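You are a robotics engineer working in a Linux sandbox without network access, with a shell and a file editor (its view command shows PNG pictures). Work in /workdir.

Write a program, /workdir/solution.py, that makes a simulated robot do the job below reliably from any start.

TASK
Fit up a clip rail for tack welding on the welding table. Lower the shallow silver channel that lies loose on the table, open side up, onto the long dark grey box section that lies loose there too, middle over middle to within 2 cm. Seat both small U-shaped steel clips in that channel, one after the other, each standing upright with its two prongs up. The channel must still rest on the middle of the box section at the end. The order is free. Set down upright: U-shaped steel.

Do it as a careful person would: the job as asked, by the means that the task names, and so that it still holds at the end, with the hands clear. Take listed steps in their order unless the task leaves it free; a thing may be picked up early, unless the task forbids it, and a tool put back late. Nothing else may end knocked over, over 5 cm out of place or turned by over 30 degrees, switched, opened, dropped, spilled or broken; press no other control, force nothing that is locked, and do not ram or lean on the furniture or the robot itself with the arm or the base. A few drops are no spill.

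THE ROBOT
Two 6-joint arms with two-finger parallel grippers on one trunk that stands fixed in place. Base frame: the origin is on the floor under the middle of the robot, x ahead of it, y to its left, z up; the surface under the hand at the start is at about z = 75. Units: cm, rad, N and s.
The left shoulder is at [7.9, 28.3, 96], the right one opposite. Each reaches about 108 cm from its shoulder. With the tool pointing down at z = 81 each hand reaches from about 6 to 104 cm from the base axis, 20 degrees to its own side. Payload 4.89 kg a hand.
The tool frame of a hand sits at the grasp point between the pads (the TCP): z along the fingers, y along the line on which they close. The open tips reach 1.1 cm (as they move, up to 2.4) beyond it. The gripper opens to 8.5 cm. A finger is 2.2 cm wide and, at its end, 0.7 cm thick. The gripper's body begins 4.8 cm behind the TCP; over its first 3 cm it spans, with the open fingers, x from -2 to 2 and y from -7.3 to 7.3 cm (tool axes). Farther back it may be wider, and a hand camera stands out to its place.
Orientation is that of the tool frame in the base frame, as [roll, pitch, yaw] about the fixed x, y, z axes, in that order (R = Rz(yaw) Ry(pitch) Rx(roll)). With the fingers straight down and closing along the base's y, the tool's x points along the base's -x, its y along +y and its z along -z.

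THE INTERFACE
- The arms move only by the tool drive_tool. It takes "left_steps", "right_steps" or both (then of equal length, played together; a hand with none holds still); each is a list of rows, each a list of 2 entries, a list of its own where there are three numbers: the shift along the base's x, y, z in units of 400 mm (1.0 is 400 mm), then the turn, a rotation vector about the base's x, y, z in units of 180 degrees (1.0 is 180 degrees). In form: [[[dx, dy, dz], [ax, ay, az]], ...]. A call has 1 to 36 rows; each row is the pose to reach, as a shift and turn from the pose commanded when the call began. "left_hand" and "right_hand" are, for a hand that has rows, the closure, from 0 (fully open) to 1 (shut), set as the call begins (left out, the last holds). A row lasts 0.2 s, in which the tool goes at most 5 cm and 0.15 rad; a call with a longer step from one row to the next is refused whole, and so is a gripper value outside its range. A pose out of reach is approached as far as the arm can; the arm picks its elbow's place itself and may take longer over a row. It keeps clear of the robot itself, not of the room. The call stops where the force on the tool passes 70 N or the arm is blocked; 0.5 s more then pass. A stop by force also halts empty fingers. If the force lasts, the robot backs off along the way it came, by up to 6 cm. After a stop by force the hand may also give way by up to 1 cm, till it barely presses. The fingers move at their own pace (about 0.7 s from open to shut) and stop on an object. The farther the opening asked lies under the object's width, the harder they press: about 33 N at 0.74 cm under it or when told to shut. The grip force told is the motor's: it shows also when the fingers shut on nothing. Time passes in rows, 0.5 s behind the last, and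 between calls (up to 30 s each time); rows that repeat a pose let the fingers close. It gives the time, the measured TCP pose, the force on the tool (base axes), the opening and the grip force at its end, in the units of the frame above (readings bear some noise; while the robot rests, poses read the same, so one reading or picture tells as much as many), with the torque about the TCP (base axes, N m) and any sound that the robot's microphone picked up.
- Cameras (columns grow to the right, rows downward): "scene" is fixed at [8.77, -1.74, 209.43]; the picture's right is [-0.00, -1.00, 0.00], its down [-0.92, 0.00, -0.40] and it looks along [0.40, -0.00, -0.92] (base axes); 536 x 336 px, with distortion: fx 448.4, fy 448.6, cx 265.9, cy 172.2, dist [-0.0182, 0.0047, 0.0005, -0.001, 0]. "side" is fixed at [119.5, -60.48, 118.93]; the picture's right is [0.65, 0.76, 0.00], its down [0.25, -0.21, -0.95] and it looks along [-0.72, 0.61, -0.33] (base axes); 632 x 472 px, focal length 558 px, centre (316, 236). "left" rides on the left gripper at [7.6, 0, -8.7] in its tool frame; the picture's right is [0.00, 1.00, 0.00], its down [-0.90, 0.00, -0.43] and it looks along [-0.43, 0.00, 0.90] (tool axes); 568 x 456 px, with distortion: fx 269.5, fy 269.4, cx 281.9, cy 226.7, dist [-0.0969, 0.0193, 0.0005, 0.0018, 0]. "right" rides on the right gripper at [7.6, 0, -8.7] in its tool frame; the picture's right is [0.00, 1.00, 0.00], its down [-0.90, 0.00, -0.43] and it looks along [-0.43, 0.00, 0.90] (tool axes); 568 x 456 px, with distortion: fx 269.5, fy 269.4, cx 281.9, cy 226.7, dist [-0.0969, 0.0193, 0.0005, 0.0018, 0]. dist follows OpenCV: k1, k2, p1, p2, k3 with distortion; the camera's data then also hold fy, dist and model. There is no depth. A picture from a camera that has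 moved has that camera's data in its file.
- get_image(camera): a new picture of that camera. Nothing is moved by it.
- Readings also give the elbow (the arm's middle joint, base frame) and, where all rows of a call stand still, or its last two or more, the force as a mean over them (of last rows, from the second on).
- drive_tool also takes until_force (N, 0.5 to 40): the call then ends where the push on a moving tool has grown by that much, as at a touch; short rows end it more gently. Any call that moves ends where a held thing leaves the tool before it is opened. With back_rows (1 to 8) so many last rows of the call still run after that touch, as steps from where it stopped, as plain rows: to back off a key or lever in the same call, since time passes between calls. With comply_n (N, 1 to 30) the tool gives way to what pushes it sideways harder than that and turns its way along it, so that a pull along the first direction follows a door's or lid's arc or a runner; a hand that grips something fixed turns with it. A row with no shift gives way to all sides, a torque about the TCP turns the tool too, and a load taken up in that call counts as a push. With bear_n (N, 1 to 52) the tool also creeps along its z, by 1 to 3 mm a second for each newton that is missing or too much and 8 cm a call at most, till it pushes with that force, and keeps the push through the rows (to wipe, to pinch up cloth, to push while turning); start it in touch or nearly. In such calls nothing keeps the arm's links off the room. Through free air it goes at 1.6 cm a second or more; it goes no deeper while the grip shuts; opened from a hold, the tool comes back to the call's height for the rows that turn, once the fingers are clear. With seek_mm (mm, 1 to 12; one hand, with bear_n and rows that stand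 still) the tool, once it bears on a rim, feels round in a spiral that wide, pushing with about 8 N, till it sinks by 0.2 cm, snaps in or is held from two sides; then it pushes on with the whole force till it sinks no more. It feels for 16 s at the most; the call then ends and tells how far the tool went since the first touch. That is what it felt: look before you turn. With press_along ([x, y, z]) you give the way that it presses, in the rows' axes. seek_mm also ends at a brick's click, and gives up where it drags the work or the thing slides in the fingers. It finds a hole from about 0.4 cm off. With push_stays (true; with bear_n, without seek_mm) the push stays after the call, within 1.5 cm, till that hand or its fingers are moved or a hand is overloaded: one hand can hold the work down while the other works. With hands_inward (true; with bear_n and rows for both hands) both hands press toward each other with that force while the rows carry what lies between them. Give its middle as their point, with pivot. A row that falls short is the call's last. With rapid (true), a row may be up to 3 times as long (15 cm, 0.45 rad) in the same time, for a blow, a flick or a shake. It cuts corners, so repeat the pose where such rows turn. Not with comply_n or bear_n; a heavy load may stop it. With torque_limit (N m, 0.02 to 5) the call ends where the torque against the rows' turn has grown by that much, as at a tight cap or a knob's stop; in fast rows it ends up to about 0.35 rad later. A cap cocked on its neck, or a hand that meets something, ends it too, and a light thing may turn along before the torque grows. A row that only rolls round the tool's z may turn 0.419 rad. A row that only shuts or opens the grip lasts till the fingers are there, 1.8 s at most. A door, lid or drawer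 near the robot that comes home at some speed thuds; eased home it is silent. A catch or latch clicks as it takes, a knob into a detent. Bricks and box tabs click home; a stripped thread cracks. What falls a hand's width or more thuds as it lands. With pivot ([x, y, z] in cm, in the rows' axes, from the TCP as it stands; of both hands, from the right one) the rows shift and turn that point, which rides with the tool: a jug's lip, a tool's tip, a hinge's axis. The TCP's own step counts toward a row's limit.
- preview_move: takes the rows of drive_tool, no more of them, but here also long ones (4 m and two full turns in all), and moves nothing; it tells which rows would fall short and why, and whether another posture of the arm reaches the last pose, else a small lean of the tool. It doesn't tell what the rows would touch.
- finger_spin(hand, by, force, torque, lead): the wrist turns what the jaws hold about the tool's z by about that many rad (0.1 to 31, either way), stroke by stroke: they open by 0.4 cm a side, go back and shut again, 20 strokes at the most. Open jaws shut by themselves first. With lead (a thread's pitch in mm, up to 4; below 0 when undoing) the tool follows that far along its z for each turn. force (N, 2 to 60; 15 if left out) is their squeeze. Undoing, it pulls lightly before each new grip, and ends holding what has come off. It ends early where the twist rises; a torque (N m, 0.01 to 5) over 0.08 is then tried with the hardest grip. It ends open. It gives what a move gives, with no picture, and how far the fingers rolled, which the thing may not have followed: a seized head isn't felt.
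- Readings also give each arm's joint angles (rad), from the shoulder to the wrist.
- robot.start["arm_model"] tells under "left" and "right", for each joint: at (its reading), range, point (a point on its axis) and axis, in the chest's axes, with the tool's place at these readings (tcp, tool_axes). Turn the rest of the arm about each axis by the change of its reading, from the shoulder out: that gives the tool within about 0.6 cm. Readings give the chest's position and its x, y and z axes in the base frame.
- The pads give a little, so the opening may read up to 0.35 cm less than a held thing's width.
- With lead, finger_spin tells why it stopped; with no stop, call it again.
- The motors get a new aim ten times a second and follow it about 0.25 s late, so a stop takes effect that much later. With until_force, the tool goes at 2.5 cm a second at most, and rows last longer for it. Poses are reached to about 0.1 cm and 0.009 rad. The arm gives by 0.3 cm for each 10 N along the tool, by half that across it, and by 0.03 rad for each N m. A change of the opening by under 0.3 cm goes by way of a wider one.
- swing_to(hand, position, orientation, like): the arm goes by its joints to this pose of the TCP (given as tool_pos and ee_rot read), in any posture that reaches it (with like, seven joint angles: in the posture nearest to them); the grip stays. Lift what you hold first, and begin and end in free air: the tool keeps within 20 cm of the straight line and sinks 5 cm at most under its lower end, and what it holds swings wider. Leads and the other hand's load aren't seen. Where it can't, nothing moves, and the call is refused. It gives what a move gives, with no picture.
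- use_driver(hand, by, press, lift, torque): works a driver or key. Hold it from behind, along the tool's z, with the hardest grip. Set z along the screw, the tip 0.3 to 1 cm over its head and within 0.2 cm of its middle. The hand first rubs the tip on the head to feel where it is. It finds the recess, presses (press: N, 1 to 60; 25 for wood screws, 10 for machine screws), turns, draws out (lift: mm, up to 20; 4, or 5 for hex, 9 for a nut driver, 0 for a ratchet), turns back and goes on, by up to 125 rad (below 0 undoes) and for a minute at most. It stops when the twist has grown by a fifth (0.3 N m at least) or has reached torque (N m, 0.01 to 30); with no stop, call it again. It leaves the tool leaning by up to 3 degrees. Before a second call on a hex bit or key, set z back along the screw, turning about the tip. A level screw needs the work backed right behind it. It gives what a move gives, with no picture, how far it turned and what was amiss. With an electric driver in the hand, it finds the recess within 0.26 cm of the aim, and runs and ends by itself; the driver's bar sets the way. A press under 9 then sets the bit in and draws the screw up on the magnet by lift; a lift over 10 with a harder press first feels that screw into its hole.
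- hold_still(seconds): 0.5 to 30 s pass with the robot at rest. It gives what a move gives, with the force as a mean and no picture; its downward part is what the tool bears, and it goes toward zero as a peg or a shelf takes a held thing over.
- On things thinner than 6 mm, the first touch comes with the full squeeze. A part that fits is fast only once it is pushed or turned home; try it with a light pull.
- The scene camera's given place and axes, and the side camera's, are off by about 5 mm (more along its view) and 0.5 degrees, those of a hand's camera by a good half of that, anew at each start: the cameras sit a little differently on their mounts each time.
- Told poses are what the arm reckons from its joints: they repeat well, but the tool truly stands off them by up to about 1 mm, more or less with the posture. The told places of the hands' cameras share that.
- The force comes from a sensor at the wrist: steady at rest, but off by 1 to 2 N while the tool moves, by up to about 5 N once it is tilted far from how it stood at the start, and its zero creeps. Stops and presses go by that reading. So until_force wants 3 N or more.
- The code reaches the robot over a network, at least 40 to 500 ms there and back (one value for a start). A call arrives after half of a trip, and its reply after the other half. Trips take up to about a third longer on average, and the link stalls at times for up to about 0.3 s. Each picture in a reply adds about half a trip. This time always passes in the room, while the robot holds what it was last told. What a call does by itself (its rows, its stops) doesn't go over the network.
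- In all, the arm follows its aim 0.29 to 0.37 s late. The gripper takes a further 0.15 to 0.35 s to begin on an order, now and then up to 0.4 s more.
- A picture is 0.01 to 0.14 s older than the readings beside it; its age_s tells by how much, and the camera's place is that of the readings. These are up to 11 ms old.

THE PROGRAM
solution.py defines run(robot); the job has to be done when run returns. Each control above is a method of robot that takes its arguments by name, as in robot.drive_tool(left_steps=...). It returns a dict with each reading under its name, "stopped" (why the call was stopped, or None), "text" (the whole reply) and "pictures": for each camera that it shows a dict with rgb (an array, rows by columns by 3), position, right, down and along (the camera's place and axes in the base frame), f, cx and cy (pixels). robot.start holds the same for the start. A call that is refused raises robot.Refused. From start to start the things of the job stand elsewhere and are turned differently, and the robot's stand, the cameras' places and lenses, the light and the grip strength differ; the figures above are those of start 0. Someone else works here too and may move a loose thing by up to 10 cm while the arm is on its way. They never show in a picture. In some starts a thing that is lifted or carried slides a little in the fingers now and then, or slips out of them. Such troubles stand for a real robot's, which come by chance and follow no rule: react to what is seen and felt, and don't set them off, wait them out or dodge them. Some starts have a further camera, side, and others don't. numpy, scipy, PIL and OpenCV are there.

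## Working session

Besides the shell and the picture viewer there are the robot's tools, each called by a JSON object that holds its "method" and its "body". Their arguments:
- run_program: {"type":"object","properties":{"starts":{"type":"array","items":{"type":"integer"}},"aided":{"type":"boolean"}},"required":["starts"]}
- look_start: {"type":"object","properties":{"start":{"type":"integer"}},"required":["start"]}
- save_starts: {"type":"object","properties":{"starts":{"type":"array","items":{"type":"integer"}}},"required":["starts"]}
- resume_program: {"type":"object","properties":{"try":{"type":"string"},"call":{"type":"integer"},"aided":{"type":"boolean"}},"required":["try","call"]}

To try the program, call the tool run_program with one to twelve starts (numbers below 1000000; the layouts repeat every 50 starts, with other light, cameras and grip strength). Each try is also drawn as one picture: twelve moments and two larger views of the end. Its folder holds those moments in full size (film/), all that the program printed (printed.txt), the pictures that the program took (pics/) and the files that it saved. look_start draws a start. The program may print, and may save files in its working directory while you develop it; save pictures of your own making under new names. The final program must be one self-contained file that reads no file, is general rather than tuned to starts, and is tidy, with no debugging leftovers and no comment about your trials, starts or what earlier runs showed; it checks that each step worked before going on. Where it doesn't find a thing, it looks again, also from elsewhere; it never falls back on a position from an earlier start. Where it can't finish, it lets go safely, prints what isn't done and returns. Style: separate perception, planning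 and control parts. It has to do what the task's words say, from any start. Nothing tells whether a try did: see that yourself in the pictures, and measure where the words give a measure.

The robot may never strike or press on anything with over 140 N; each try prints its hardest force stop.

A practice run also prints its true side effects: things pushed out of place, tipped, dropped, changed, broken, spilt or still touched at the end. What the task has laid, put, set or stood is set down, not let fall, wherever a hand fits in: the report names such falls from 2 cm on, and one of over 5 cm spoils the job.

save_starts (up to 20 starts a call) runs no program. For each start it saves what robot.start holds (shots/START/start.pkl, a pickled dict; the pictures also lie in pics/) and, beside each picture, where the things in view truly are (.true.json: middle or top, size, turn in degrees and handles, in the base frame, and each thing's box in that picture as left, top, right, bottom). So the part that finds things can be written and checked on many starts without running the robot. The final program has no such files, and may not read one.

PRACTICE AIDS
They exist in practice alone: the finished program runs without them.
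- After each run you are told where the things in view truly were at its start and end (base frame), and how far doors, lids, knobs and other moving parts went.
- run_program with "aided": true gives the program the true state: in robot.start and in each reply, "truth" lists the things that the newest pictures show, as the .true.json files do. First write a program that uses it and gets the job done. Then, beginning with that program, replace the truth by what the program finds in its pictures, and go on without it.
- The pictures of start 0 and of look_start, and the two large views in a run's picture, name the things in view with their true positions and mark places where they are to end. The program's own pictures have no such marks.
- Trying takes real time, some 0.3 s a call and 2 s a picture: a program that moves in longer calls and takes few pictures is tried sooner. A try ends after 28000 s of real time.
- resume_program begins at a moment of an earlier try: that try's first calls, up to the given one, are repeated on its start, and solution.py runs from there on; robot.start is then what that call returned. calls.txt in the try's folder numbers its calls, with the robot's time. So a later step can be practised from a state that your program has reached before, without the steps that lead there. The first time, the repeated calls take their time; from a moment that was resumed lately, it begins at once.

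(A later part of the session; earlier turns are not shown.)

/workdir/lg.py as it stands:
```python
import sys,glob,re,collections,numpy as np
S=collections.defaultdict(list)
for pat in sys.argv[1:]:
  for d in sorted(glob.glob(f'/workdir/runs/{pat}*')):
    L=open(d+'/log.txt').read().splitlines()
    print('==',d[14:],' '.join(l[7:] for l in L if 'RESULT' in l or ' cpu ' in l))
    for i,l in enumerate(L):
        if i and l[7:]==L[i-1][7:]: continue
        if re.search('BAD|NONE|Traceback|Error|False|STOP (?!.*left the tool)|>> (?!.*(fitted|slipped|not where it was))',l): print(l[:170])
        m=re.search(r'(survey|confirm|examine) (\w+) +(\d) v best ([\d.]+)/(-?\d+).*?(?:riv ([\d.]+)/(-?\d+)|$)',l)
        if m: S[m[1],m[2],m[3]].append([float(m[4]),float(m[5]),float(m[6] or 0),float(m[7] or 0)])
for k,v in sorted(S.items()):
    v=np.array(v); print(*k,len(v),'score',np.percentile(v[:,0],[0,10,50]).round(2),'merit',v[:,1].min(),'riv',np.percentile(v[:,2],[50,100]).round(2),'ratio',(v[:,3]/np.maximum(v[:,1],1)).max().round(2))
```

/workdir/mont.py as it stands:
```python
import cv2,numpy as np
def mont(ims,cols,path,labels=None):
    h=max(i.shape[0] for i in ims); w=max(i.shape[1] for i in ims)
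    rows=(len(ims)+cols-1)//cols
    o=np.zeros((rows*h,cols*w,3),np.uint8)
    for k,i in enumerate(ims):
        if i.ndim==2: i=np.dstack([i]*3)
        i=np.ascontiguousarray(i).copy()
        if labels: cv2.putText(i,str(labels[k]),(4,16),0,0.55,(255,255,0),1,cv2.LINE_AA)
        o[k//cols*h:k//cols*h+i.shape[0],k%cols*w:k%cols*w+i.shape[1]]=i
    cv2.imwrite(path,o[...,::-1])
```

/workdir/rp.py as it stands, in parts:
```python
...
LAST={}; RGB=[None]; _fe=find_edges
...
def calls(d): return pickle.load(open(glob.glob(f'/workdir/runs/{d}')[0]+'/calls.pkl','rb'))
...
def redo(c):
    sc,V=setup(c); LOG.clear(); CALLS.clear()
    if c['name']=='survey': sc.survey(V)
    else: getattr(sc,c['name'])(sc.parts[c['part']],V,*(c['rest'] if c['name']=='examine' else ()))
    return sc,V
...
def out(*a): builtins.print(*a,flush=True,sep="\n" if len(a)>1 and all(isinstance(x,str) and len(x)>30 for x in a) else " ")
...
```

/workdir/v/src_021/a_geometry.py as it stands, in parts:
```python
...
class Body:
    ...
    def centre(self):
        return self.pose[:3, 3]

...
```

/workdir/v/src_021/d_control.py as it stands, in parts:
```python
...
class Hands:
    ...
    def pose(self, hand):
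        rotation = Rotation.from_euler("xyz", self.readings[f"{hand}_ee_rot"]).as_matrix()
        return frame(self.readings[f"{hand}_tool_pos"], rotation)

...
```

```bash
cd /workdir && cat src/c_planning.py src/d_control.py
```

```text
# ---------------------------------------------------------------------------------------------
# Planning
# ---------------------------------------------------------------------------------------------

CLEARANCE = 2.5
FINGER_GAP, BRUSHING_GAP = 0.1, -0.35
HOVER = 12.0
SLOT = 4.5
SKEW = 25 * DEG
ARM_SPACING = 31.0
HIGH_Z = 104.0
CAMERA_PLACE, CAMERA_PITCH = np.array([7.6, 0.0, -8.7]), 21 * DEG
HALF_TURN = frame(rotation=turn(Z * np.pi))
LEANS = np.array([0, 15, -15, 30, -30, 45, -45, 60, -60]) * DEG
ROLLS = np.arange(0, 49, 8) * DEG


def pointing(position, yaw=0.0, lean=0.0):
    """A tool pose with the camera facing along yaw and the fingers leaning that way."""
    return frame(position, turn(Z * yaw) @ turn(-Y * lean) @ TOOL_DOWN)


def backed(tool, distance):
    return tool @ frame(-distance * Z)


class Arm:
    """The reach of one arm with its elbow up, measured from the robot's arm model."""

    def __init__(self, hand, start):
        model, self.side = start["arm_model"][hand], SIDE[hand]
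        points, tcp = np.array(model["point"]), np.array(model["tcp"])
        across, along = np.array(model["axis"][1]), np.array(model["tool_axes"][2])
        self.base = points[0] + start["chest position"]
        self.length = sum(np.linalg.norm(np.cross(points[i] - points[3], across)) for i in (1, 4))
        self.offset = (points[5] - points[0]) @ across
        self.wrist = np.linalg.norm(np.cross(tcp - points[5], along))
        self.hand = (tcp - points[5]) @ along
        self.roll_limit = model["range"][6][1] - 12 * DEG

    def posture(self, tool):
        """The arm's bearing, its stretch, the roll of its last joint and its wrist's height, for one pose or many."""
        x, y, z = (tool[..., :3, 3] - self.hand * tool[..., :3, 2] - self.base).T
        radius = np.sqrt(np.maximum(x * x + y * y - self.offset ** 2, 1.0))
        bearing = np.arctan2(y, x) - np.arctan2(self.offset, radius)
        ahead, up = np.cos(bearing) * tool[..., 0, :3].T + np.sin(bearing) * tool[..., 1, :3].T, tool[..., 2, :3].T
        pitch = np.arctan2(ahead[2], -up[2])
        link = np.cos(pitch) * ahead + np.sin(pitch) * up
        rise = z - self.wrist * np.sin(pitch)
        stretch = np.hypot(radius - self.wrist * np.cos(pitch), rise)
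        return bearing, stretch, np.arctan2(-link[1], -link[0]), self.base[2] + rise

    def strain(self, tool, spare=0.0):
        """How awkward tool poses are; infinite where they or the way in to them are out of reach."""
        bearing, stretch, roll, wrist_z = self.posture(tool)
        slack, crossing = self.length - 1.3 - stretch, -self.side * tool[..., 1, 3]
        outward = np.maximum(tool[..., 0, 2] * np.cos(bearing) + tool[..., 1, 2] * np.sin(bearing), 0)
        margins = (slack, stretch - HOVER * outward - 20, 36 - crossing, 50 + self.side * bearing / DEG,
                   (self.roll_limit - abs(roll)) / (3 * DEG), wrist_z - TABLE_Z - 12)
        strain = 0.25 * abs(roll) + 0.1 * np.maximum(4 - slack, 0) + 0.02 * np.maximum(crossing, 0)
        return np.where(np.min(margins, axis=0) > spare, strain, np.inf)

    def nearest(self, tool):
        """A tool pose, drawn in toward the shoulder as far as the arm's length demands."""
        bearing, stretch, _, _ = self.posture(tool)
        return shifted(tool, turn(Z * bearing) @ X * min(self.length - 0.8 - stretch, 0))

    def angles(self, tool):
        """A tool's lean about x and y, and its yaw as wound on the last joint."""
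        lean = swing(-Z, tool[:3, 2])
        bearing, _, roll, _ = self.posture(tool)
        yaw = heading(turn(-lean) @ -tool[:3, 0])
        return np.array([*lean[:2], bearing + roll + wrap(yaw - bearing - roll)])

    def between(self, start, goal, step):
        """Poses from start to goal that turn the way which the last joint allows."""
        a, b = (np.concatenate([pose[:3, 3], self.angles(pose)]) for pose in (start, goal))
        count = int(max(np.linalg.norm((b - a)[:3]) / step, np.linalg.norm((b - a)[3:]) / 0.115)) + 2
        return [frame(row[:3], turn((*row[3:5], 0)) @ turn(Z * row[5]) @ TOOL_DOWN) for row in np.linspace(a, b, count)]


@dataclass
class Hold:
    """A place to grip a shape: the pads close along axis on point, their tips up to depth beyond it."""

    point: tuple
    axis: np.ndarray
    width: float
    depth: float
    cost: float
    play: float = 1.8

    @property
    def is_pinch(self):
        return self.width < 1


HOLDS = {
    CHANNEL: [Hold((x, 0, 0), Y, CHANNEL.size[1], 0.62, abs(x)) for x in (0, -2, 2)]
    + [Hold((x, s * (CHANNEL.size[1] - CHANNEL_WALL) / 2, 0), Y, CHANNEL_WALL, 0.35, 5 + abs(x))
       for x in (0, -4, 4) for s in (-1, 1)]
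    + [Hold((0, y, 0), Z, CHANNEL.size[2], 0.0, 3 + abs(y), play=1.2) for y in (0, -1, 1)],
    CLIP: [Hold((0, 0, 0), Y, CLIP.size[1], depth, 1.7 - depth) for depth in (1.7, 0.8, 0.0)]
    + [Hold((0, s * 1.6, z), X, CLIP.size[0], depth, cost - depth)
       for s in (-1, 1) for z, cost in ((-1.5, 3.5), (0.5, 4.0)) for depth in (1.2, 0.5)]
    + [Hold((0, 0, s * 1.3), Y, CLIP.size[1], 0.8, 1.5) for s in (-1, 1)]
    + [Hold((0, s * 1.7, 0), Z, CLIP.size[2] - 0.3, 0.8, 3.0) for s in (-1, 1)],
}
# The axes that may point upward at a stopover; a channel that is left leaning tips onto its back.
STOPOVER_UPS = {CHANNEL: (Z, unit(Z + Y), unit(Z - Y)), CLIP: UPS}


@dataclass(eq=False)
class Bite:
    """A grasp: the tool's pose in the part's frame as the fingers close, and once they hold."""

    take: np.ndarray
    held: np.ndarray
    hold: Hold
    cost: float

    @property
    def width(self):
        return self.hold.width

    @property
    def opening(self):
        return self.hold.width + self.hold.play


@dataclass(eq=False)
class Move:
    """A part, the hand and grasp that take it, and its goal: on a support, or at a stopover on the table."""

    part: Part
    hand: str
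    bite: Bite
    goal: np.ndarray
    support: Part = None

    @property
    def take(self):
        return self.part.pose @ self.bite.take

    @property
    def put(self):
        return self.goal @ self.bite.held

    @property
    def poised(self):
        """The tool pose on the way in at which the tips are just short of the part."""
        points = apply(inverse(self.bite.take), self.part.shape.outline)
        return backed(self.take, tip_reach(self.bite.opening) - points[abs(points[:, 0]) < 3, 2].min() + 1.0)


def bites(shape, ups, pinches):
    """The grasps that come from above and keep off the support, for each of the upward directions."""
    found = []
    for hold, sign, lean in itertools.product(HOLDS[shape], (1, -1), LEANS):
        y = sign * hold.axis
        if abs(ups[0] @ y) > 0.85 or hold.is_pinch and not (pinches and ups[0][2] > 0.9):
            continue
        z = turn(y * lean) @ unit(y * (ups[0] @ y) - ups[0])
        if max(z @ up for up in ups) > -np.cos(62 * DEG):
            continue
        tip, span = tip_reach(hold.width), hold.width / 2 + PAD_THICKNESS
        tool = frame(hold.point + (hold.depth - tip) * z, np.column_stack([np.cross(y, z), y, z]))
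        tips = apply(tool, np.array(list(itertools.product((-PAD_HALF_WIDTH, PAD_HALF_WIDTH), (-span, span), [tip]))))
        room = 0.2 + hold.is_pinch * (hold.width - 0.05)
        back = max(0, *(((shape.corners @ up).min() + room - (tips @ up).min()) / -(z @ up) for up in ups))
        if back > hold.depth + 0.5:
            continue
        tool, cost = backed(tool, back), hold.cost + sum(np.arccos(min(-z @ up, 1)) for up in ups)
        for roll in ROLLS if hold.is_pinch else [0.0]:
            # A wall that is pinched askew rolls the part on its edge into line with the fingers.
            rolling = turn_about(hold.point - Z * shape.size[2] / 2, -X * roll * np.sign(hold.point[1]))
            take = shifted(rolling @ tool, Z * max(0, 1.75 * np.sin(roll) - 0.2))
            found.append(Bite(take, inverse(rolling) @ take, hold, cost + 2 * roll))
    return sorted(found, key=lambda bite: bite.cost)


class Planner:
    """Chooses grasps, places, routes and viewpoints from what the scene holds."""

    def __init__(self, start, scene):
        self.arms = {hand: Arm(hand, start) for hand in HANDS}
        self.scene = scene
        self.failed_takes = []

    def final_poses(self, part):
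        """Where a part is to end, as (cost, pose)."""
        box, channel = self.scene.box, self.scene.channel
        if part is channel:
            poses = [(0.0, shifted(box.pose, Z * (BOX.size[2] + CHANNEL.size[2]) / 2))]
        else:
            rise, poses = (CLIP.size[2] - CHANNEL.size[2]) / 2 + FLOOR_THICKNESS, []
            mates = self.scene.others(box, channel, part)
            for x in np.array([-1, 1, -1.7, 1.7, 0]) * SLOT:
                body = Body(CLIP, channel.pose @ frame((x, 0, rise), turn(Z * np.pi / 2)))
                if all(body.gap(mate) > 2.5 for mate in mates):
                    in_the_way = sum(x * apply(inverse(channel.pose), mate.centre)[0] > 0 for mate in mates)
                    poses.append((0.4 * in_the_way + abs(abs(x) - SLOT), body.pose))
        return [(cost, pose @ flip) for cost, pose in poses for flip in (frame(), HALF_TURN)]

    def free_spots(self, part, up):
        """Other poses on bare table with an axis of the part upward, as (cost, pose)."""
        margin, spacing, step = (5.0, 4.0, 45 * DEG) if part.shape is CLIP else (2.5, 2.0, 15 * DEG)
        relief, laid, spots = self.scene.relief(self.scene.load(part), margin), part.laid(up, TABLE_Z), []
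        places = np.array(list(itertools.product(np.arange(54, 100, spacing), np.arange(-32, 33, spacing),
                                                 laid.centre[2:])))
        places = places[np.linalg.norm(places - laid.centre, axis=1) > 4]
        for yaw in np.arange(-np.pi, np.pi - step / 2, step):
            rotation = turn(Z * yaw) @ laid.pose[:3, :3]
            heights = relief[cells(places[:, None] + part.shape.outline[::7] @ rotation.T)].max(0)
            spots += [(0.1 * np.linalg.norm(place - laid.centre) + 0.05 * abs(yaw) * part.shape.size[0],
                       frame(place, rotation)) for place in places[heights <= TABLE_Z]]
        return spots

    def next_move(self, part):
        """The move that brings a part to its end, or else one step nearer to that."""
        return self.advance(part, FINGER_GAP) or self.clearing(part) or self.advance(part, BRUSHING_GAP)

    def advance(self, part, least_gap):
        return self.final_move(part, self.grips(part, Z, least_gap, pinches=False)) or self.stopover(part, least_gap)

    def final_move(self, part, grips):
        move = self.best_move(part, self.final_poses(part), grips)
        if move:
            move.support = self.scene.box if part.shape is CHANNEL else self.scene.channel
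        return move

    def stopover(self, part, least_gap):
        """A move that leaves a part upright, or else partly turned over, where a hand can take it on."""
        for up in STOPOVER_UPS[part.shape]:
            grips = self.grips(part, up, least_gap)
            move = grips and self.best_move(part, self.free_spots(part, up), grips, self.onward_grips(part, up))
            if move:
                return move
        return None

    def clearing(self, part):
        """A move that takes a clip out of the way of a part or of the box section."""
        for clip in self.scene.clips:
            if clip is not part and clip.found and min(clip.gap(part), clip.gap(self.scene.box)) < 4:
                up = nearest_up(clip)
                move = self.best_move(clip, self.free_spots(clip, up), self.grips(clip, up))
                if move:
                    return move
        return None

    def diverted(self, move, may_finish):
        """Another goal for a part in the hand: on its support where that is now, or else on a free spot."""
        part, grips = move.part, [(0.0, move.hand, move.bite)]
        final = may_finish and move.support and move.support.found and self.final_move(part, grips)
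        return final or self.best_move(part, self.free_spots(part, move.goal[2, :3]), grips) or move

    def grips(self, part, up, least_gap=FINGER_GAP, pinches=True):
        """The ways to take a part where it lies, for setting it down with an axis up; as (cost, hand, bite)."""
        grips, load = [], self.scene.load(part)
        for bite in bites(part.shape, (part.pose[2, :3], up), pinches):
            tool = part.pose @ bite.take
            efforts = {hand: self.effort(hand, tool, bite) for hand in HANDS}
            if min(efforts.values()) < np.inf:
                cost = bite.cost + self.crowding(tool, bite, load, least_gap)
                cost += 2 * sum(np.linalg.norm((tool - failed) * (1, 1, 1, 0.3)) < 0.5 for failed in self.failed_takes)
                grips += [(cost + effort, hand, bite) for hand, effort in efforts.items() if cost + effort < np.inf]
        return sorted(grips, key=lambda grip: grip[0])[:150]

    def onward_grips(self, part, up):
        """The best few ways to take a part on from a stopover: to its end if it is upright, else to a better one."""
        if up[2] > 0:
            ups, goals, further = (Z, Z), self.final_poses(part), None
        else:
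            ups = (up, X if up[2] < 0 else Z)
            goals, further = self.free_spots(part, ups[1]), self.onward_grips(part, ups[1])
        grips = []
        for bite, hand in itertools.product(bites(part.shape, ups, pinches=False), HANDS):
            if grips and bite.cost > grips[0][0] + 0.1:
                break
            if self.best_move(part, goals, [(0.0, hand, bite)], further):
                grips.append((bite.cost, hand, bite))
        return grips

    def best_move(self, part, goals, grips, onward=None):
        """The cheapest pairing of a grip and a goal with reach and room for it, and for an onward grip if given."""
        if not goals or not grips or onward == []:
            return None
        goal_costs, poses = map(np.array, zip(*goals))
        if onward:
            first = Body(part.shape, poses[0])
            rests = poses @ inverse(first.pose) @ (first if first.lies_flat else first.laid(Z, TABLE_Z)).pose
            retakes = np.array([self.effort(hand, rests @ bite.take, bite, spare=1.5) for _, hand, bite in onward])
            goal_costs = goal_costs + retakes.min(0)
        costs = np.zeros((len(grips), len(poses)))
        for row, (cost, hand, bite) in zip(costs, grips):
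            arm, puts = self.arms[hand], poses @ bite.held
            rolling = abs(arm.posture(puts)[2] - arm.posture(part.pose @ bite.take)[2])
            row += cost + goal_costs + self.effort(hand, puts, bite) + 0.2 * rolling
        least, best, load = np.inf, None, self.scene.load(part)
        for i, j in zip(*np.unravel_index(np.argsort(costs, axis=None)[:4000], costs.shape)):
            if costs[i, j] >= least:
                break
            move = Move(part, *grips[i][1:], poses[j])
            cost = costs[i, j] + self.crowding(move.put, move.bite, load)
            if onward and cost < least:
                bite = onward[retakes[:, j].argmin()][2]
                cost += 2 * self.crowding(rests[j] @ bite.take, bite, load)
            if cost < least:
                least, best = cost, move
        return best

    def effort(self, hand, tool, bite, spare=0.0):
        """The arm's strain at tool poses; infinite where the open hand would touch the table."""
        feet = tool[..., 2, 3] + (tool[..., 2, :3] @ gripper_shape(bite.opening).corners.T).min(-1)
        return np.where(feet > TABLE_Z + 0.05, self.arms[hand].strain(tool, spare), np.inf)

    def crowding(self, tool, bite, load, least_gap=FINGER_GAP):
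        """How tight the open hand's way in to a pose is; infinite where it would touch something."""
        hands = [Body(gripper_shape(bite.opening), backed(tool, back)) for back in (0.0, 2.0, 4.5)]
        gap = min((hand.gap(other) for other in self.scene.others(*load) for hand in hands
                   if other.shape.distance(apply(inverse(other.pose), hand.centre)[None]) < 16), default=np.inf)
        if gap < least_gap:
            return np.inf
        low = hands[0].outline[hands[0].outline[:, 2] < TABLE_Z + CLUTTER_HEIGHT]
        return 0.5 * max(1.0 - gap, 0) + 3 * max(0.35 - gap, 0) + 2.0 * self.scene.clutter[cells(low)].any()

    def crosswise(self, move, start):
        """A way point over the box section at which the channel still lies askew, and so cannot roll off it."""
        arm = self.arms[move.hand]
        poses = [turn_about(move.goal[:3, 3], Z * yaw) @ move.put for yaw in (-SKEW, SKEW)]
        poses = [pose for pose in poses if move.support is self.scene.box and arm.strain(pose) < np.inf
                 and np.linalg.norm((start - move.put)[:2, 3]) > 3]
        return sorted(poses, key=lambda pose: abs(arm.angles(pose)[2] - arm.angles(start)[2]))[:1]

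    def route(self, hand, poses, opening, load=(), lift=CLEARANCE):
        """Tool poses that pass above the given ones and keep the hand and its load clear of the rest.

        An empty hand keeps to the straight line where it can; a load stays low, yet clears
        what is in the way even if it sags to the finger tips.
        """
        arm, relief = self.arms[hand], self.scene.relief(load, 2.0)
        sag = load[0].shape.size[2] - 0.2 if load else 0.0
        ceiling = relief + np.where(relief > TABLE_Z, max(CLEARANCE, sag), lift)
        points = np.vstack([gripper_shape(opening).outline] + [apply(inverse(poses[0]), part.outline) for part in load])
        path = [pose for a, b in zip(poses, poses[1:]) for pose in arm.between(a, b, 2.0 if load else 4.0)]
        needs = np.array([pose[2, 3] + (ceiling[cells(apply(pose, points))] - apply(pose, points)[:, 2]).max()
                          for pose in path])
        order = np.arange(len(path))
        heights = (needs - 2.0 * np.maximum(abs(order[:, None] - order) - 1, 0)).max(1)
        rises = heights - [pose[2, 3] for pose in path]
        return [arm.nearest(shifted(pose, Z * (rise if load else max(rise, 0)))) for pose, rise in zip(path, rises)]

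    def survey_stations(self):
        """Poses of both hands from which their cameras cover the table."""
        return [{hand: pointing((x, y * SIDE[hand], HIGH_Z), lean=lean * DEG) for hand in HANDS}
                for x, y, lean in ((56, 34, 0), (58, 15, 0), (80, 17, 10))]

    def search_places(self, part):
        """Where to look for a missing part: where it was, then all over the table."""
        places = [np.array([x, y, TABLE_Z + 2]) for x in (50, 74, 98) for y in (-13, 13, -39, 39)]
        if part.pose is None:
            return places
        last = np.array([*part.centre[:2], TABLE_Z + 3])
        return [last] + sorted(places, key=lambda place: np.linalg.norm(place - last))

    def refuge(self, hand):
        """An easy pose high up on the hand's own side."""
        return pointing((50, 45 * SIDE[hand], HIGH_Z))

    def stand_by(self, hand, busy_poses):
        """A pose for the idle hand, aside from the other's poses, with its camera on the box section's flank."""
        side, box = SIDE[hand], self.scene.box
        reach = max(side * backed(pose, back)[1, 3] for pose in busy_poses for back in (0, 25))
        if box.pose is None:
            return pointing((45, side * max(reach + ARM_SPACING, 10), HIGH_Z))
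        y = side * max(reach + ARM_SPACING, side * box.centre[1] + ARM_SPACING, 10)
        places = [np.array([x, y, HIGH_Z]) for x in ((45, 60, 75) if abs(y) < 50 else (45,))]
        place = max(places, key=lambda p: abs((box.centre - p) @ box.pose[:3, 1]) / np.linalg.norm(box.centre - p) ** 3)
        sight = box.centre - place
        slant = np.arctan2(np.hypot(*sight[:2]) + CAMERA_PLACE[0], -sight[2] - CAMERA_PLACE[2])
        return pointing(place, heading(sight), min(slant - CAMERA_PITCH, 35 * DEG))

    def viewpoint(self, hand, place, yaw):
        """The closest tool pose in reach whose camera faces a place along yaw."""
        for slant, distance in ((33 * DEG, 24), (48 * DEG, 28), (58 * DEG, 38)):
            eye = place + distance * turn(Z * yaw) @ turn(-Y * slant) @ Z
            tool = pointing(eye, yaw, slant - CAMERA_PITCH) @ frame(-CAMERA_PLACE)
            if self.arms[hand].strain(tool) < np.inf:
                return tool
        return None

    def tours(self, place):
        """Rounds of close looks at a place, as (hand, poses): from the near side, then from the far side."""
        hand = "left" if place[1] > 0 else "right"
        arm, box = self.arms[hand], self.scene.box
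        yaw = heading(place - arm.base)
        if box.pose is not None and np.linalg.norm(box.centre - place) < BOX.size[0]:
            yaw += np.clip(wrap(heading(box.pose[:3, 1]) - yaw, np.pi), -40 * DEG, 40 * DEG)
        for turns in ((-55, 0, 55), (-125, 125)):
            poses = [self.viewpoint(hand, place, yaw + angle * DEG) for angle in turns]
            yield hand, sorted((pose for pose in poses if pose is not None), key=lambda pose: arm.posture(pose)[2])


# ---------------------------------------------------------------------------------------------
# Control
# ---------------------------------------------------------------------------------------------

ROW_SHIFT, ROW_TURN, ROWS_PER_CALL = 4.6, 0.135, 22
TOUCH_FORCE = 6.0


class Setback(Exception):
    """A step did not go as planned; the job has to look and plan again."""


def separation(a, b):
    """Distance and angle between two poses."""
    return np.linalg.norm(a[:3, 3] - b[:3, 3]), np.linalg.norm(rotvec_of(a[:3, :3] @ b[:3, :3].T))


def subdivided(start, path, step):
    """A path with poses put in so that each is one row from the last."""
    poses = []
    for a, b in zip([start] + path, path):
        shift, rotvec = b[:3, 3] - a[:3, 3], rotvec_of(b[:3, :3] @ a[:3, :3].T)
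        count = int(max(np.linalg.norm(shift) / step, np.linalg.norm(rotvec) / ROW_TURN)) + 1
        poses += [frame(a[:3, 3] + share * shift, turn(share * rotvec) @ a[:3, :3])
                  for share in np.arange(1, count + 1) / count]
    return poses


class Hands:
    """The two hands: their motions, their grips and their cameras."""

    def __init__(self, robot):
        self.robot, self.readings = robot, robot.start
        self.mount_errors = {hand: np.zeros(3) for hand in HANDS}

    def pose(self, hand):
        rotation = Rotation.from_euler("xyz", self.readings[f"{hand}_ee_rot"]).as_matrix()
        return frame(self.readings[f"{hand}_tool_pos"], rotation)

    def opening(self, hand):
        return round(float(np.clip(self.readings[f"{hand}_opening"], 0, MAX_OPENING)), 1)

    def holds(self, hand, width):
        return max(width - 0.5, 0.15) < self.opening(hand) < width + 0.5

    def picture(self, hand):
        return View(self.robot.get_image(camera=hand)["pictures"][hand]), self.pose(hand)

    def corrected(self, hand, view, tool):
        """A view with its camera's true place, less what the fingers hide."""
        view.camera = shifted(view.camera, tool[:3, :3] @ self.mount_errors[hand])
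        return view.behind(Body(gripper_shape(self.opening(hand)), tool))

    def look(self, hand):
        other = Body(gripper_shape(self.opening(OTHER[hand])), self.pose(OTHER[hand]))
        return self.corrected(hand, *self.picture(hand)).behind(other)

    def _drive(self, paths, opening, **options):
        """One call of the drive; tells whether it ran to its end."""
        for hand, path in paths.items():
            start = self.pose(hand)
            options[f"{hand}_steps"] = [[((pose[:3, 3] - start[:3, 3]) / 40).tolist(),
                                         (rotvec_of(pose[:3, :3] @ start[:3, :3].T) / np.pi).tolist()] for pose in path]
            if opening is not None:
                options[f"{hand}_hand"] = float(np.clip(1 - opening / MAX_OPENING, 0, 1))
        try:
            self.readings = self.robot.drive_tool(**options)
        except self.robot.Refused as refusal:
            raise Setback(f"a move was refused ({refusal})") from refusal
        return not self.readings["stopped"]

    def follow(self, paths, opening=None, step=ROW_SHIFT):
        """Take one hand or both along paths through free air."""
        rows = {hand: subdivided(self.pose(hand), path, step) for hand, path in paths.items()}
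        count = max(map(len, rows.values())) + 1
        rows = {hand: path + path[-1:] * (count - len(path)) for hand, path in rows.items()}
        for indices in np.array_split(np.arange(count), -(-count // ROWS_PER_CALL)):
            leg = {hand: [path[i] for i in indices] for hand, path in rows.items()}
            if not self._drive(leg, opening):
                raise Setback(self.readings["stopped"])
            for hand, path in leg.items():
                distance, angle = separation(self.pose(hand), path[-1])
                if distance > 1.0 or angle > 0.06:
                    raise Setback(f"the {hand} hand fell short of its pose")

    def feel_to(self, hand, goal, step):
        """Move straight to a pose, but only up to a touch; tells whether there was one."""
        path = subdivided(self.pose(hand), [goal], max(step, separation(self.pose(hand), goal)[0] / 30))
        return not self._drive({hand: path}, None, until_force=TOUCH_FORCE)

    def withdraw(self, hand, goal):
        """Raise a hand whose arm got stuck, and swing it to a pose in the arm's first posture."""
        self.feel_to(hand, shifted(self.pose(hand), Z * max(TABLE_Z + 20 - self.pose(hand)[2, 3], 1)), 1.0)
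        try:
            self.readings = self.robot.swing_to(
                hand=hand, position=goal[:3, 3].tolist(), like=list(self.robot.start[f"{hand}_joint angles"]),
                orientation=Rotation.from_matrix(goal[:3, :3]).as_euler("xyz").tolist())
        except self.robot.Refused as refusal:
            raise Setback(f"the {hand} arm is stuck ({refusal})") from refusal

    def grip(self, hand, opening):
        self._drive({hand: [self.pose(hand)]}, opening)
```

```bash
cd /workdir && ls runs | tail -5 && ls runs/027* | head -20 && python3 lg.py 027 | cut -c1-220 | head -120; cat rp.py; cat chdrops.py
```

```text
023_start85
024_start77
025_start77
026_start85
027_start85
calls.pkl
calls.txt
film
film.png
log.txt
pics
printed.txt
solution.py
== 027_start85 RESULT FAIL [  1.9 -11.1  -1.2] [-25.8 -32.5   1.3] 0 [ 39.  -20.5   1.3] 0 cpu 88 rss 322
 140.3   10 confirm chan 1 v best 0.77/777 c0.78 (exp 0.76/496 c0.74) riv 0.74/726 err [ 0.99 -0.   -0.05] yaw 0 tilt 90/90 BAD
 185.1 >> Looking again: the right hand fell short of its pose.
 216.0   set_down True dz 0.07 err [0.02 0.04 0.16] yaw -0 tilt 45/140 BAD
 229.2 >> Looking again: there is no safe way to move the channel as it seems to lie.
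 251.1 >> Looking again: there is no safe way to move the channel as it seems to lie.
 251.1 >> Not done: the channel does not rest on the middle of the box section; a clip is not seated in the channel; a clip is not seated in the channel.
confirm chan 1 9 score [0.38 0.41 0.52] merit 327.0 riv [0.49 0.74] ratio 0.93
examine box 3 2 score [0.51 0.51 0.53] merit 1149.0 riv [0.4  0.43] ratio 0.7
examine chan 3 5 score [0.38 0.41 0.49] merit 921.0 riv [0.29 0.4 ] ratio 0.7
examine chan 5 1 score [0.44 0.44 0.44] merit 1711.0 riv [0.19 0.19] ratio 0.02
survey box 6 1 score [0.4 0.4 0.4] merit 853.0 riv [0.3 0.3] ratio 0.59
survey chan 6 1 score [0.44 0.44 0.44] merit 1110.0 riv [0.34 0.34] ratio 0.62
survey clip 6 2 score [0.4 0.4 0.4] merit 178.0 riv [0.31 0.4 ] ratio 0.71
"""offline replay of recorded perception calls"""
import sys,glob,os,types
from mont import mont
exec(''.join(open('/workdir/src/'+f+'.py').read() for f in 'a_geometry b_perception b_scene c_planning d_control e_job'.split())+open('/workdir/devwrap.py').read())
np.set_printoptions(suppress=True,linewidth=200)
LAST={}; RGB=[None]; _fe=find_edges
def find_edges(rgb): RGB[0]=rgb; return _fe(rgb)
spy(Search,'conclude',lambda a,r,t: LAST.update(s=a[0]))
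def calls(d): return pickle.load(open(glob.glob(f'/workdir/runs/{d}')[0]+'/calls.pkl','rb'))
_VC={}
def setup(c):
    sc=Scene(); sc.clutter=c['clutter']
    for p,(pose,f) in zip(sc.parts,c['state']): p.pose,p.found=pose,f
    V=[]
    for pic,cam,masks in c['views']:
        v=View(pic); v.camera=cam; v.rgb=RGB[0]
        for sl,pose in masks: v=v.behind(Body(types.SimpleNamespace(slabs=sl),pose))
        V.append(v)
    TRUTH['now']=c['truth']; CLOCK['t']=c['t']
    return sc,V
def redo(c):
    sc,V=setup(c); LOG.clear(); CALLS.clear()
    if c['name']=='survey': sc.survey(V)
    else: getattr(sc,c['name'])(sc.parts[c['part']],V,*(c['rest'] if c['name']=='examine' else ()))
    return sc,V
def draw(v,im,b,col,sc=1,off=(0,0),others=()):
    for p in v.pixels(v.edges_of(b,others)[0]):
        q=(p+0.5-off)*sc-0.5
        if abs(q).max()<5000: cv2.circle(im,tuple(np.rint(q*16).astype(int)),12 if sc>1 else 6,col,-1,cv2.LINE_AA,4)
def tile(v,part,others,half=None,size=340,edges=False):
    im=(v.rgb*(0.6+0.4*v.clear[...,None])).astype(np.uint8) if not edges else np.dstack([(v.strength*255*(0.3+0.7*v.clear)).astype(np.uint8)]*3)
    if half is None:
        im=np.ascontiguousarray(im); draw(v,im,part,(255,0,0),1,(0,0),others); return im
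    c=v.pixels(part.centre); r=int(half*v.scale(part.centre)); o=np.rint(c-r).astype(int); k=size/(2*r)
    im=cv2.resize(cv2.warpAffine(im,np.array([[1,0,-o[0]],[0,1,-o[1]]],float),(2*r,2*r)),(size,size),interpolation=cv2.INTER_CUBIC)
    if edges or half>6: draw(v,im,part,(255,0,0),k,o,others)
    return im
def out(*a): builtins.print(*a,flush=True,sep="\n" if len(a)>1 and all(isinstance(x,str) and len(x)>30 for x in a) else " ")
if __name__=='__main__':
    ims=[]; half=float(os.environ['HALF']) if 'HALF' in os.environ else None
    for a in sys.argv[1:]:
        d,i=a.split(':'); c=calls(d)[int(i)]; sc,V=redo(c); out(*LOG); s=LAST['s']
        ims+=[tile(v,s.part,s.others,half) for v in s.views]
        if half: ims+=[tile(v,s.part,s.others,half,edges=True) for v in s.views]
    mont(ims,int(os.environ.get('COLS',3 if half else 2)),'/workdir/v/rp.png')

# practice only: let parts fall in awkward places
def PRELUDE(job):
    rng=np.random.default_rng(int(abs(job.hands.readings['left_tool_pos'][0]*1000+job.hands.robot.start['pictures']['left']['f']*77)))
    left=dict(DROPS); carry=Job.carry
    def dropping(self,move,load):
        carry(self,move,load); sh=move.part.shape; h=move.hand
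        if move.support and left.get(sh,0)>0 and True:
            left[sh]-=1; T=self.hands.pose(h); ac=self.scene.box.pose[:3,1]
            d=rng.choice([-1,1])*(rng.uniform(0.8,3.2) if sh is CLIP else rng.uniform(2,4.2)); yw=rng.choice([-1,1])*rng.choice([0.05,0.3,0.6,0.9])
            if abs(self.planner.arms[h].posture(T)[2]+yw)>2.8: yw=-yw
            self.hands.follow({h:[self.planner.arms[h].nearest(shifted(turn_about(T[:3,3],Z*yw)@T,ac*d-0.8*Z))]})
            self.ride(move,load)
            self.hands.grip(h,move.bite.width+0.8)
            self.hands.follow({h:[self.planner.arms[h].nearest(shifted(self.hands.pose(h),3*Z))]}); self.hands.grip(h,0)
            log(f'DROP d {d:.1f} yaw {yw:.2f}',[(t['centre'],t['yaw'],t['tilt']) for t in TRUTH['now'] if KEY[sh] in t['name']])
            self.ride(move,load)
    Job.carry=dropping
def print(*a): log('>>',*a)
DROPS={CHANNEL:4}
_tr=Job.transfer
def _only(s,p):
    if p.shape is CLIP: s.strikes[p]=9
    else: _tr(s,p)
Job.transfer=_only
```

```bash
cd /workdir && cut -c1-230 runs/027_start85/log.txt | tail -40
```

```text
   7.7   0 survey chan 6 v best 0.44/1110 c0.54  riv 0.34/684 err [0.14 0.04 0.  ] yaw -0 tilt 0/0
   7.7   0 survey clip 6 v best 0.40/250 c0.40  riv 0.40/178 err [-0.18  0.04  0.  ] yaw 1 tilt 0/0
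   7.7   0 survey clip 6 v best 0.40/178 c0.38  riv 0.22/58 err [-0.02 -0.12  0.  ] yaw 1 tilt 0/0
   7.7 MOVE channel left final w 4.0 cost 0.0 from [87.5  7.7 75.8] to [ 72.6 -14.1  79.8] up [0. 0. 1.] ang [  0.  -0. -90.] [   0.   -0. -125.] 0.1s
  25.4   1 confirm chan 1 v best 0.52/676 c0.64 exp riv 0.43/505 err [0.25 0.02 0.  ] yaw -0 tilt 0/0
  27.9   2 confirm chan 1 v best 0.38/338 c0.58 (exp 0.16/18 c0.28) riv 0.26/189 err [0.23 0.02 0.  ] yaw -1 tilt 0/0
  30.2 >> Looking again: the channel is not where it was.
  40.0   3 examine chan 3 v best 0.45/1333 c0.54 exp riv 0.34/913 err [0.22 0.02 0.  ] yaw -1 tilt 0/0
  40.0 MOVE channel right final w 4.0 cost 1.0 from [90.6  1.6 75.8] to [ 72.6 -14.1  79.8] up [0. 0. 1.] ang [30.  0. 90.] [ 25. -17.  55.] 0.1s
  51.3   4 confirm chan 1 v best 0.42/420 c0.57 exp riv 0.30/244 err [0.06 0.05 0.  ] yaw -0 tilt 0/0
  53.9   5 confirm chan 1 v best 0.43/566 c0.56 exp riv 0.29/167 err [ 0.03 -0.01  0.  ] yaw -0 tilt 0/0
  60.6   picked 4.0 41.8
  73.1 DROP d -2.9 yaw 0.05 [([76.9, -16.9, 77.0], -125.0, 90)]
  76.6 >> Looking again: the channel slipped out of the fingers.
  88.8   6 examine box  3 v best 0.51/1149 c0.50 exp riv 0.38/703 err [0.01 0.03 0.  ] yaw 0 tilt 0/0
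  88.8   7 examine chan 3 v best 0.38/978 c0.47 (exp 0.08/-402 c0.13) riv 0.22/140 err [ 0.12 -0.    0.04] yaw 0 tilt 90/90
 116.7   8 examine chan 5 v best 0.44/1711 c0.54 exp riv 0.19/41 err [ 0.08 -0.    0.08] yaw 0 tilt 90/90
 116.7 MOVE channel right spot w 1.6 cost 3.8 from [ 76.9 -16.8  77. ] to [ 80. -20.  77.] up [-0. -1.  1.] ang [ 0. -0. 55.] [34. 29. 40.] 0.3s
 137.6   9 confirm chan 1 v best 0.79/594 c0.76 exp riv 0.69/521 err [ 0.13 -0.    0.06] yaw -0 tilt 90/90
 140.3   10 confirm chan 1 v best 0.77/777 c0.78 (exp 0.76/496 c0.74) riv 0.74/726 err [ 0.99 -0.   -0.05] yaw 0 tilt 90/90 BAD
 142.9 >> Looking again: the channel is not where it was.
 154.2   11 examine box  3 v best 0.55/1287 c0.53 exp riv 0.43/901 err [0.   0.06 0.  ] yaw -0 tilt 0/0
 154.2   12 examine chan 3 v best 0.49/921 c0.53 exp riv 0.40/644 err [-0.03  0.   -0.1 ] yaw 0 tilt 90/90
 154.2 MOVE channel right spot w 1.6 cost 4.4 from [ 76.8 -16.8  77. ] to [ 82. -22.  77.] up [ 0. -1.  1.] ang [-25.  17.  55.] [-52.  -1.  27.] 0.4s
 177.2   13 confirm chan 1 v best 0.64/707 c0.79 (exp 0.64/461 c0.75) riv 0.59/628 err [ 0.13 -0.    0.07] yaw -0 tilt 90/90
 185.1 >> Looking again: the right hand fell short of its pose.
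 185.1 MOVE channel right spot w 1.6 cost 4.4 from [ 76.9 -16.8  77. ] to [ 82. -18.  77.] up [-0. -1.  1.] ang [ 25. -17.  55.] [50. 14. 42.] 0.3s
 194.9   14 confirm chan 1 v best 0.60/418 c0.66 exp riv 0.49/355 err [ 0.11 -0.    0.06] yaw 0 tilt 90/90
 198.2   15 confirm chan 1 v best 0.52/327 c0.57 exp riv 0.60/302 err [ 0.11 -0.    0.04] yaw 0 tilt 90/90
 204.9   picked 1.6 42.0
 209.4    ride 1.6 err [ 0.08 -0.07 -0.02] yaw 0 tilt 45/134 off
 214.4    ride 1.6 err [ 0.1  -0.06  0.01] yaw -0 tilt 45/134 off
 216.0   set_down True dz 0.07 err [0.02 0.04 0.16] yaw -0 tilt 45/140 BAD
 229.2   16 examine chan 3 v best 0.53/998 c0.55 (exp 0.15/16 c0.34) riv 0.29/678 err [ 0.   -0.09 -0.  ] yaw 0 tilt 180/180
 229.2 >> Looking again: there is no safe way to move the channel as it seems to lie.
 251.1   17 examine chan 3 v best 0.51/958 c0.55 exp riv 0.29/663 err [ 0.   -0.08 -0.  ] yaw 0 tilt 180/180
 251.1 >> Looking again: there is no safe way to move the channel as it seems to lie.
 251.1 >> Not done: the channel does not rest on the middle of the box section; a clip is not seated in the channel; a clip is not seated in the channel.
 251.1 RESULT FAIL [  1.9 -11.1  -1.2] [-25.8 -32.5   1.3] 0 [ 39.  -20.5   1.3] 0
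 251.1 cpu 88 rss 322
```

View /workdir/runs/027_start85/film.png

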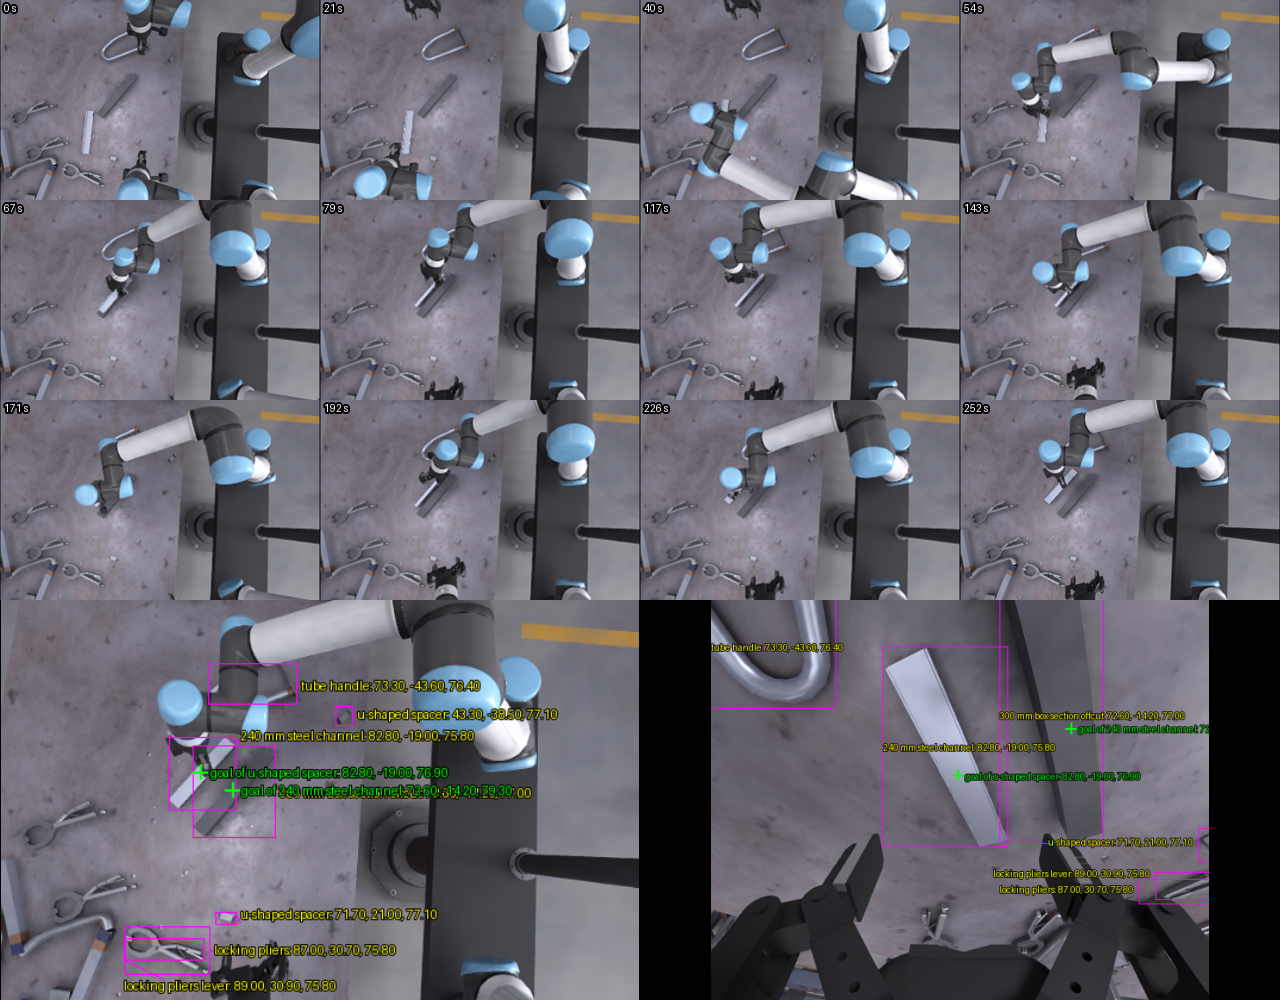

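```bash
cd /workdir && export OMP_NUM_THREADS=1 && cat > /tmp/t1.py <<'E'
import sys; sys.path.insert(0,'/workdir')
from rp import *
C=calls('027*')
for i in (7,8,9,10,12,13,14,15):
    sc,V=redo(C[i]); s=LAST['s']
    st=C[i]['state'][1][0]
    out(i,'before z',st[:3,2].round(2),'after z',sc.channel.pose[:3,2].round(2))
    if C[i]['name']=='examine':
        for m in sorted(s.matches,key=s._rank)[::-1][:8]: out('   ',m is s.expected,m.pose[:3,2].round(2),m.centre.round(2),round(m.score,3),round(m.length),round(m.merit),round(m.coverage,3))
E
python3 /tmp/t1.py; COLS=3 python3 rp.py '027*:8'
```

```text
7 before z [0. 0. 1.] after z [-0.82  0.57 -0.  ]
    False [-0.82  0.57 -0.  ] [ 76.93 -16.78  77.  ] 0.38 4254 978 0.468
    False [-0.82  0.57 -0.  ] [ 76.93 -16.78  77.  ] 0.38 4254 977 0.468
    False [-0.82  0.57 -0.  ] [ 76.93 -16.78  77.  ] 0.377 4254 966 0.468
    False [-0.82  0.57 -0.  ] [ 76.93 -16.78  77.  ] 0.375 4254 959 0.468
    False [ 0.82 -0.57  0.  ] [ 76.88 -16.79  77.  ] 0.529 2343 889 0.553
    False [ 0.82 -0.57  0.  ] [ 76.88 -16.79  77.  ] 0.529 2343 888 0.552
    False [-0.05  0.16 -0.99] [ 76.78 -16.66  76.99] 0.219 2033 140 0.277
    False [-0.  0. -1.] [ 77.45 -17.03  75.8 ] 0.19 2018 80 0.245
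8 before z [-0.82  0.57 -0.  ] after z [-0.82  0.57 -0.  ]
    True [-0.82  0.57 -0.  ] [ 76.88 -16.79  77.  ] 0.439 5918 1711 0.543
    False [ 0.82 -0.57 -0.  ] [ 76.85 -16.77  77.  ] 0.528 5140 1944 0.633
    False [ 0.82 -0.57 -0.  ] [ 76.85 -16.77  77.  ] 0.528 5140 1941 0.632
    False [ 0.82 -0.57 -0.  ] [ 76.85 -16.77  77.  ] 0.528 5140 1941 0.632
    False [ 0.82 -0.57 -0.  ] [ 76.85 -16.77  77.  ] 0.527 5140 1940 0.633
    False [ 0.82 -0.57 -0.  ] [ 76.85 -16.77  77.  ] 0.527 5140 1937 0.632
    False [ 0.82 -0.57 -0.  ] [ 76.85 -16.77  77.  ] 0.527 5140 1937 0.633
    False [ 0.82 -0.57 -0.  ] [ 76.85 -16.77  77.  ] 0.527 5140 1937 0.633
9 before z [-0.82  0.57 -0.  ] after z [-0.82  0.57 -0.  ]
10 before z [-0.82  0.57 -0.  ] after z [ 0.82 -0.57 -0.  ]
12 before z [ 0.82 -0.57 -0.  ] after z [ 0.82 -0.57 -0.  ]
    True [ 0.82 -0.57 -0.  ] [ 76.83 -16.82  77.  ] 0.494 2676 921 0.533
    False [-0.82  0.57 -0.  ] [ 76.9  -16.78  77.  ] 0.394 4657 1134 0.485
    False [-0.82  0.57 -0.  ] [ 76.9  -16.78  77.  ] 0.394 4657 1134 0.485
    False [-0.82  0.57 -0.  ] [ 76.9  -16.78  77.  ] 0.392 4657 1129 0.484
    False [-0.82  0.57 -0.  ] [ 76.9  -16.78  77.  ] 0.392 4657 1129 0.484
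    False [ 0.82 -0.57 -0.  ] [ 76.88 -16.77  77.  ] 0.496 2674 926 0.53
    False [ 0.82 -0.57 -0.  ] [ 76.88 -16.77  77.  ] 0.495 2674 923 0.529
    False [ 0.82 -0.57 -0.  ] [ 76.88 -16.77  77.  ] 0.495 2674 922 0.528
13 before z [ 0.82 -0.57 -0.  ] after z [-0.82  0.58 -0.  ]
14 before z [-0.82  0.58 -0.  ] after z [-0.82  0.57 -0.  ]
15 before z [-0.82  0.57 -0.  ] after z [-0.82  0.57 -0.  ]
 116.7   0 examine chan 5 v best 0.44/1711 c0.54 exp riv 0.19/41 err [ 0.08 -0.    0.08] yaw 0 tilt 90/90
```

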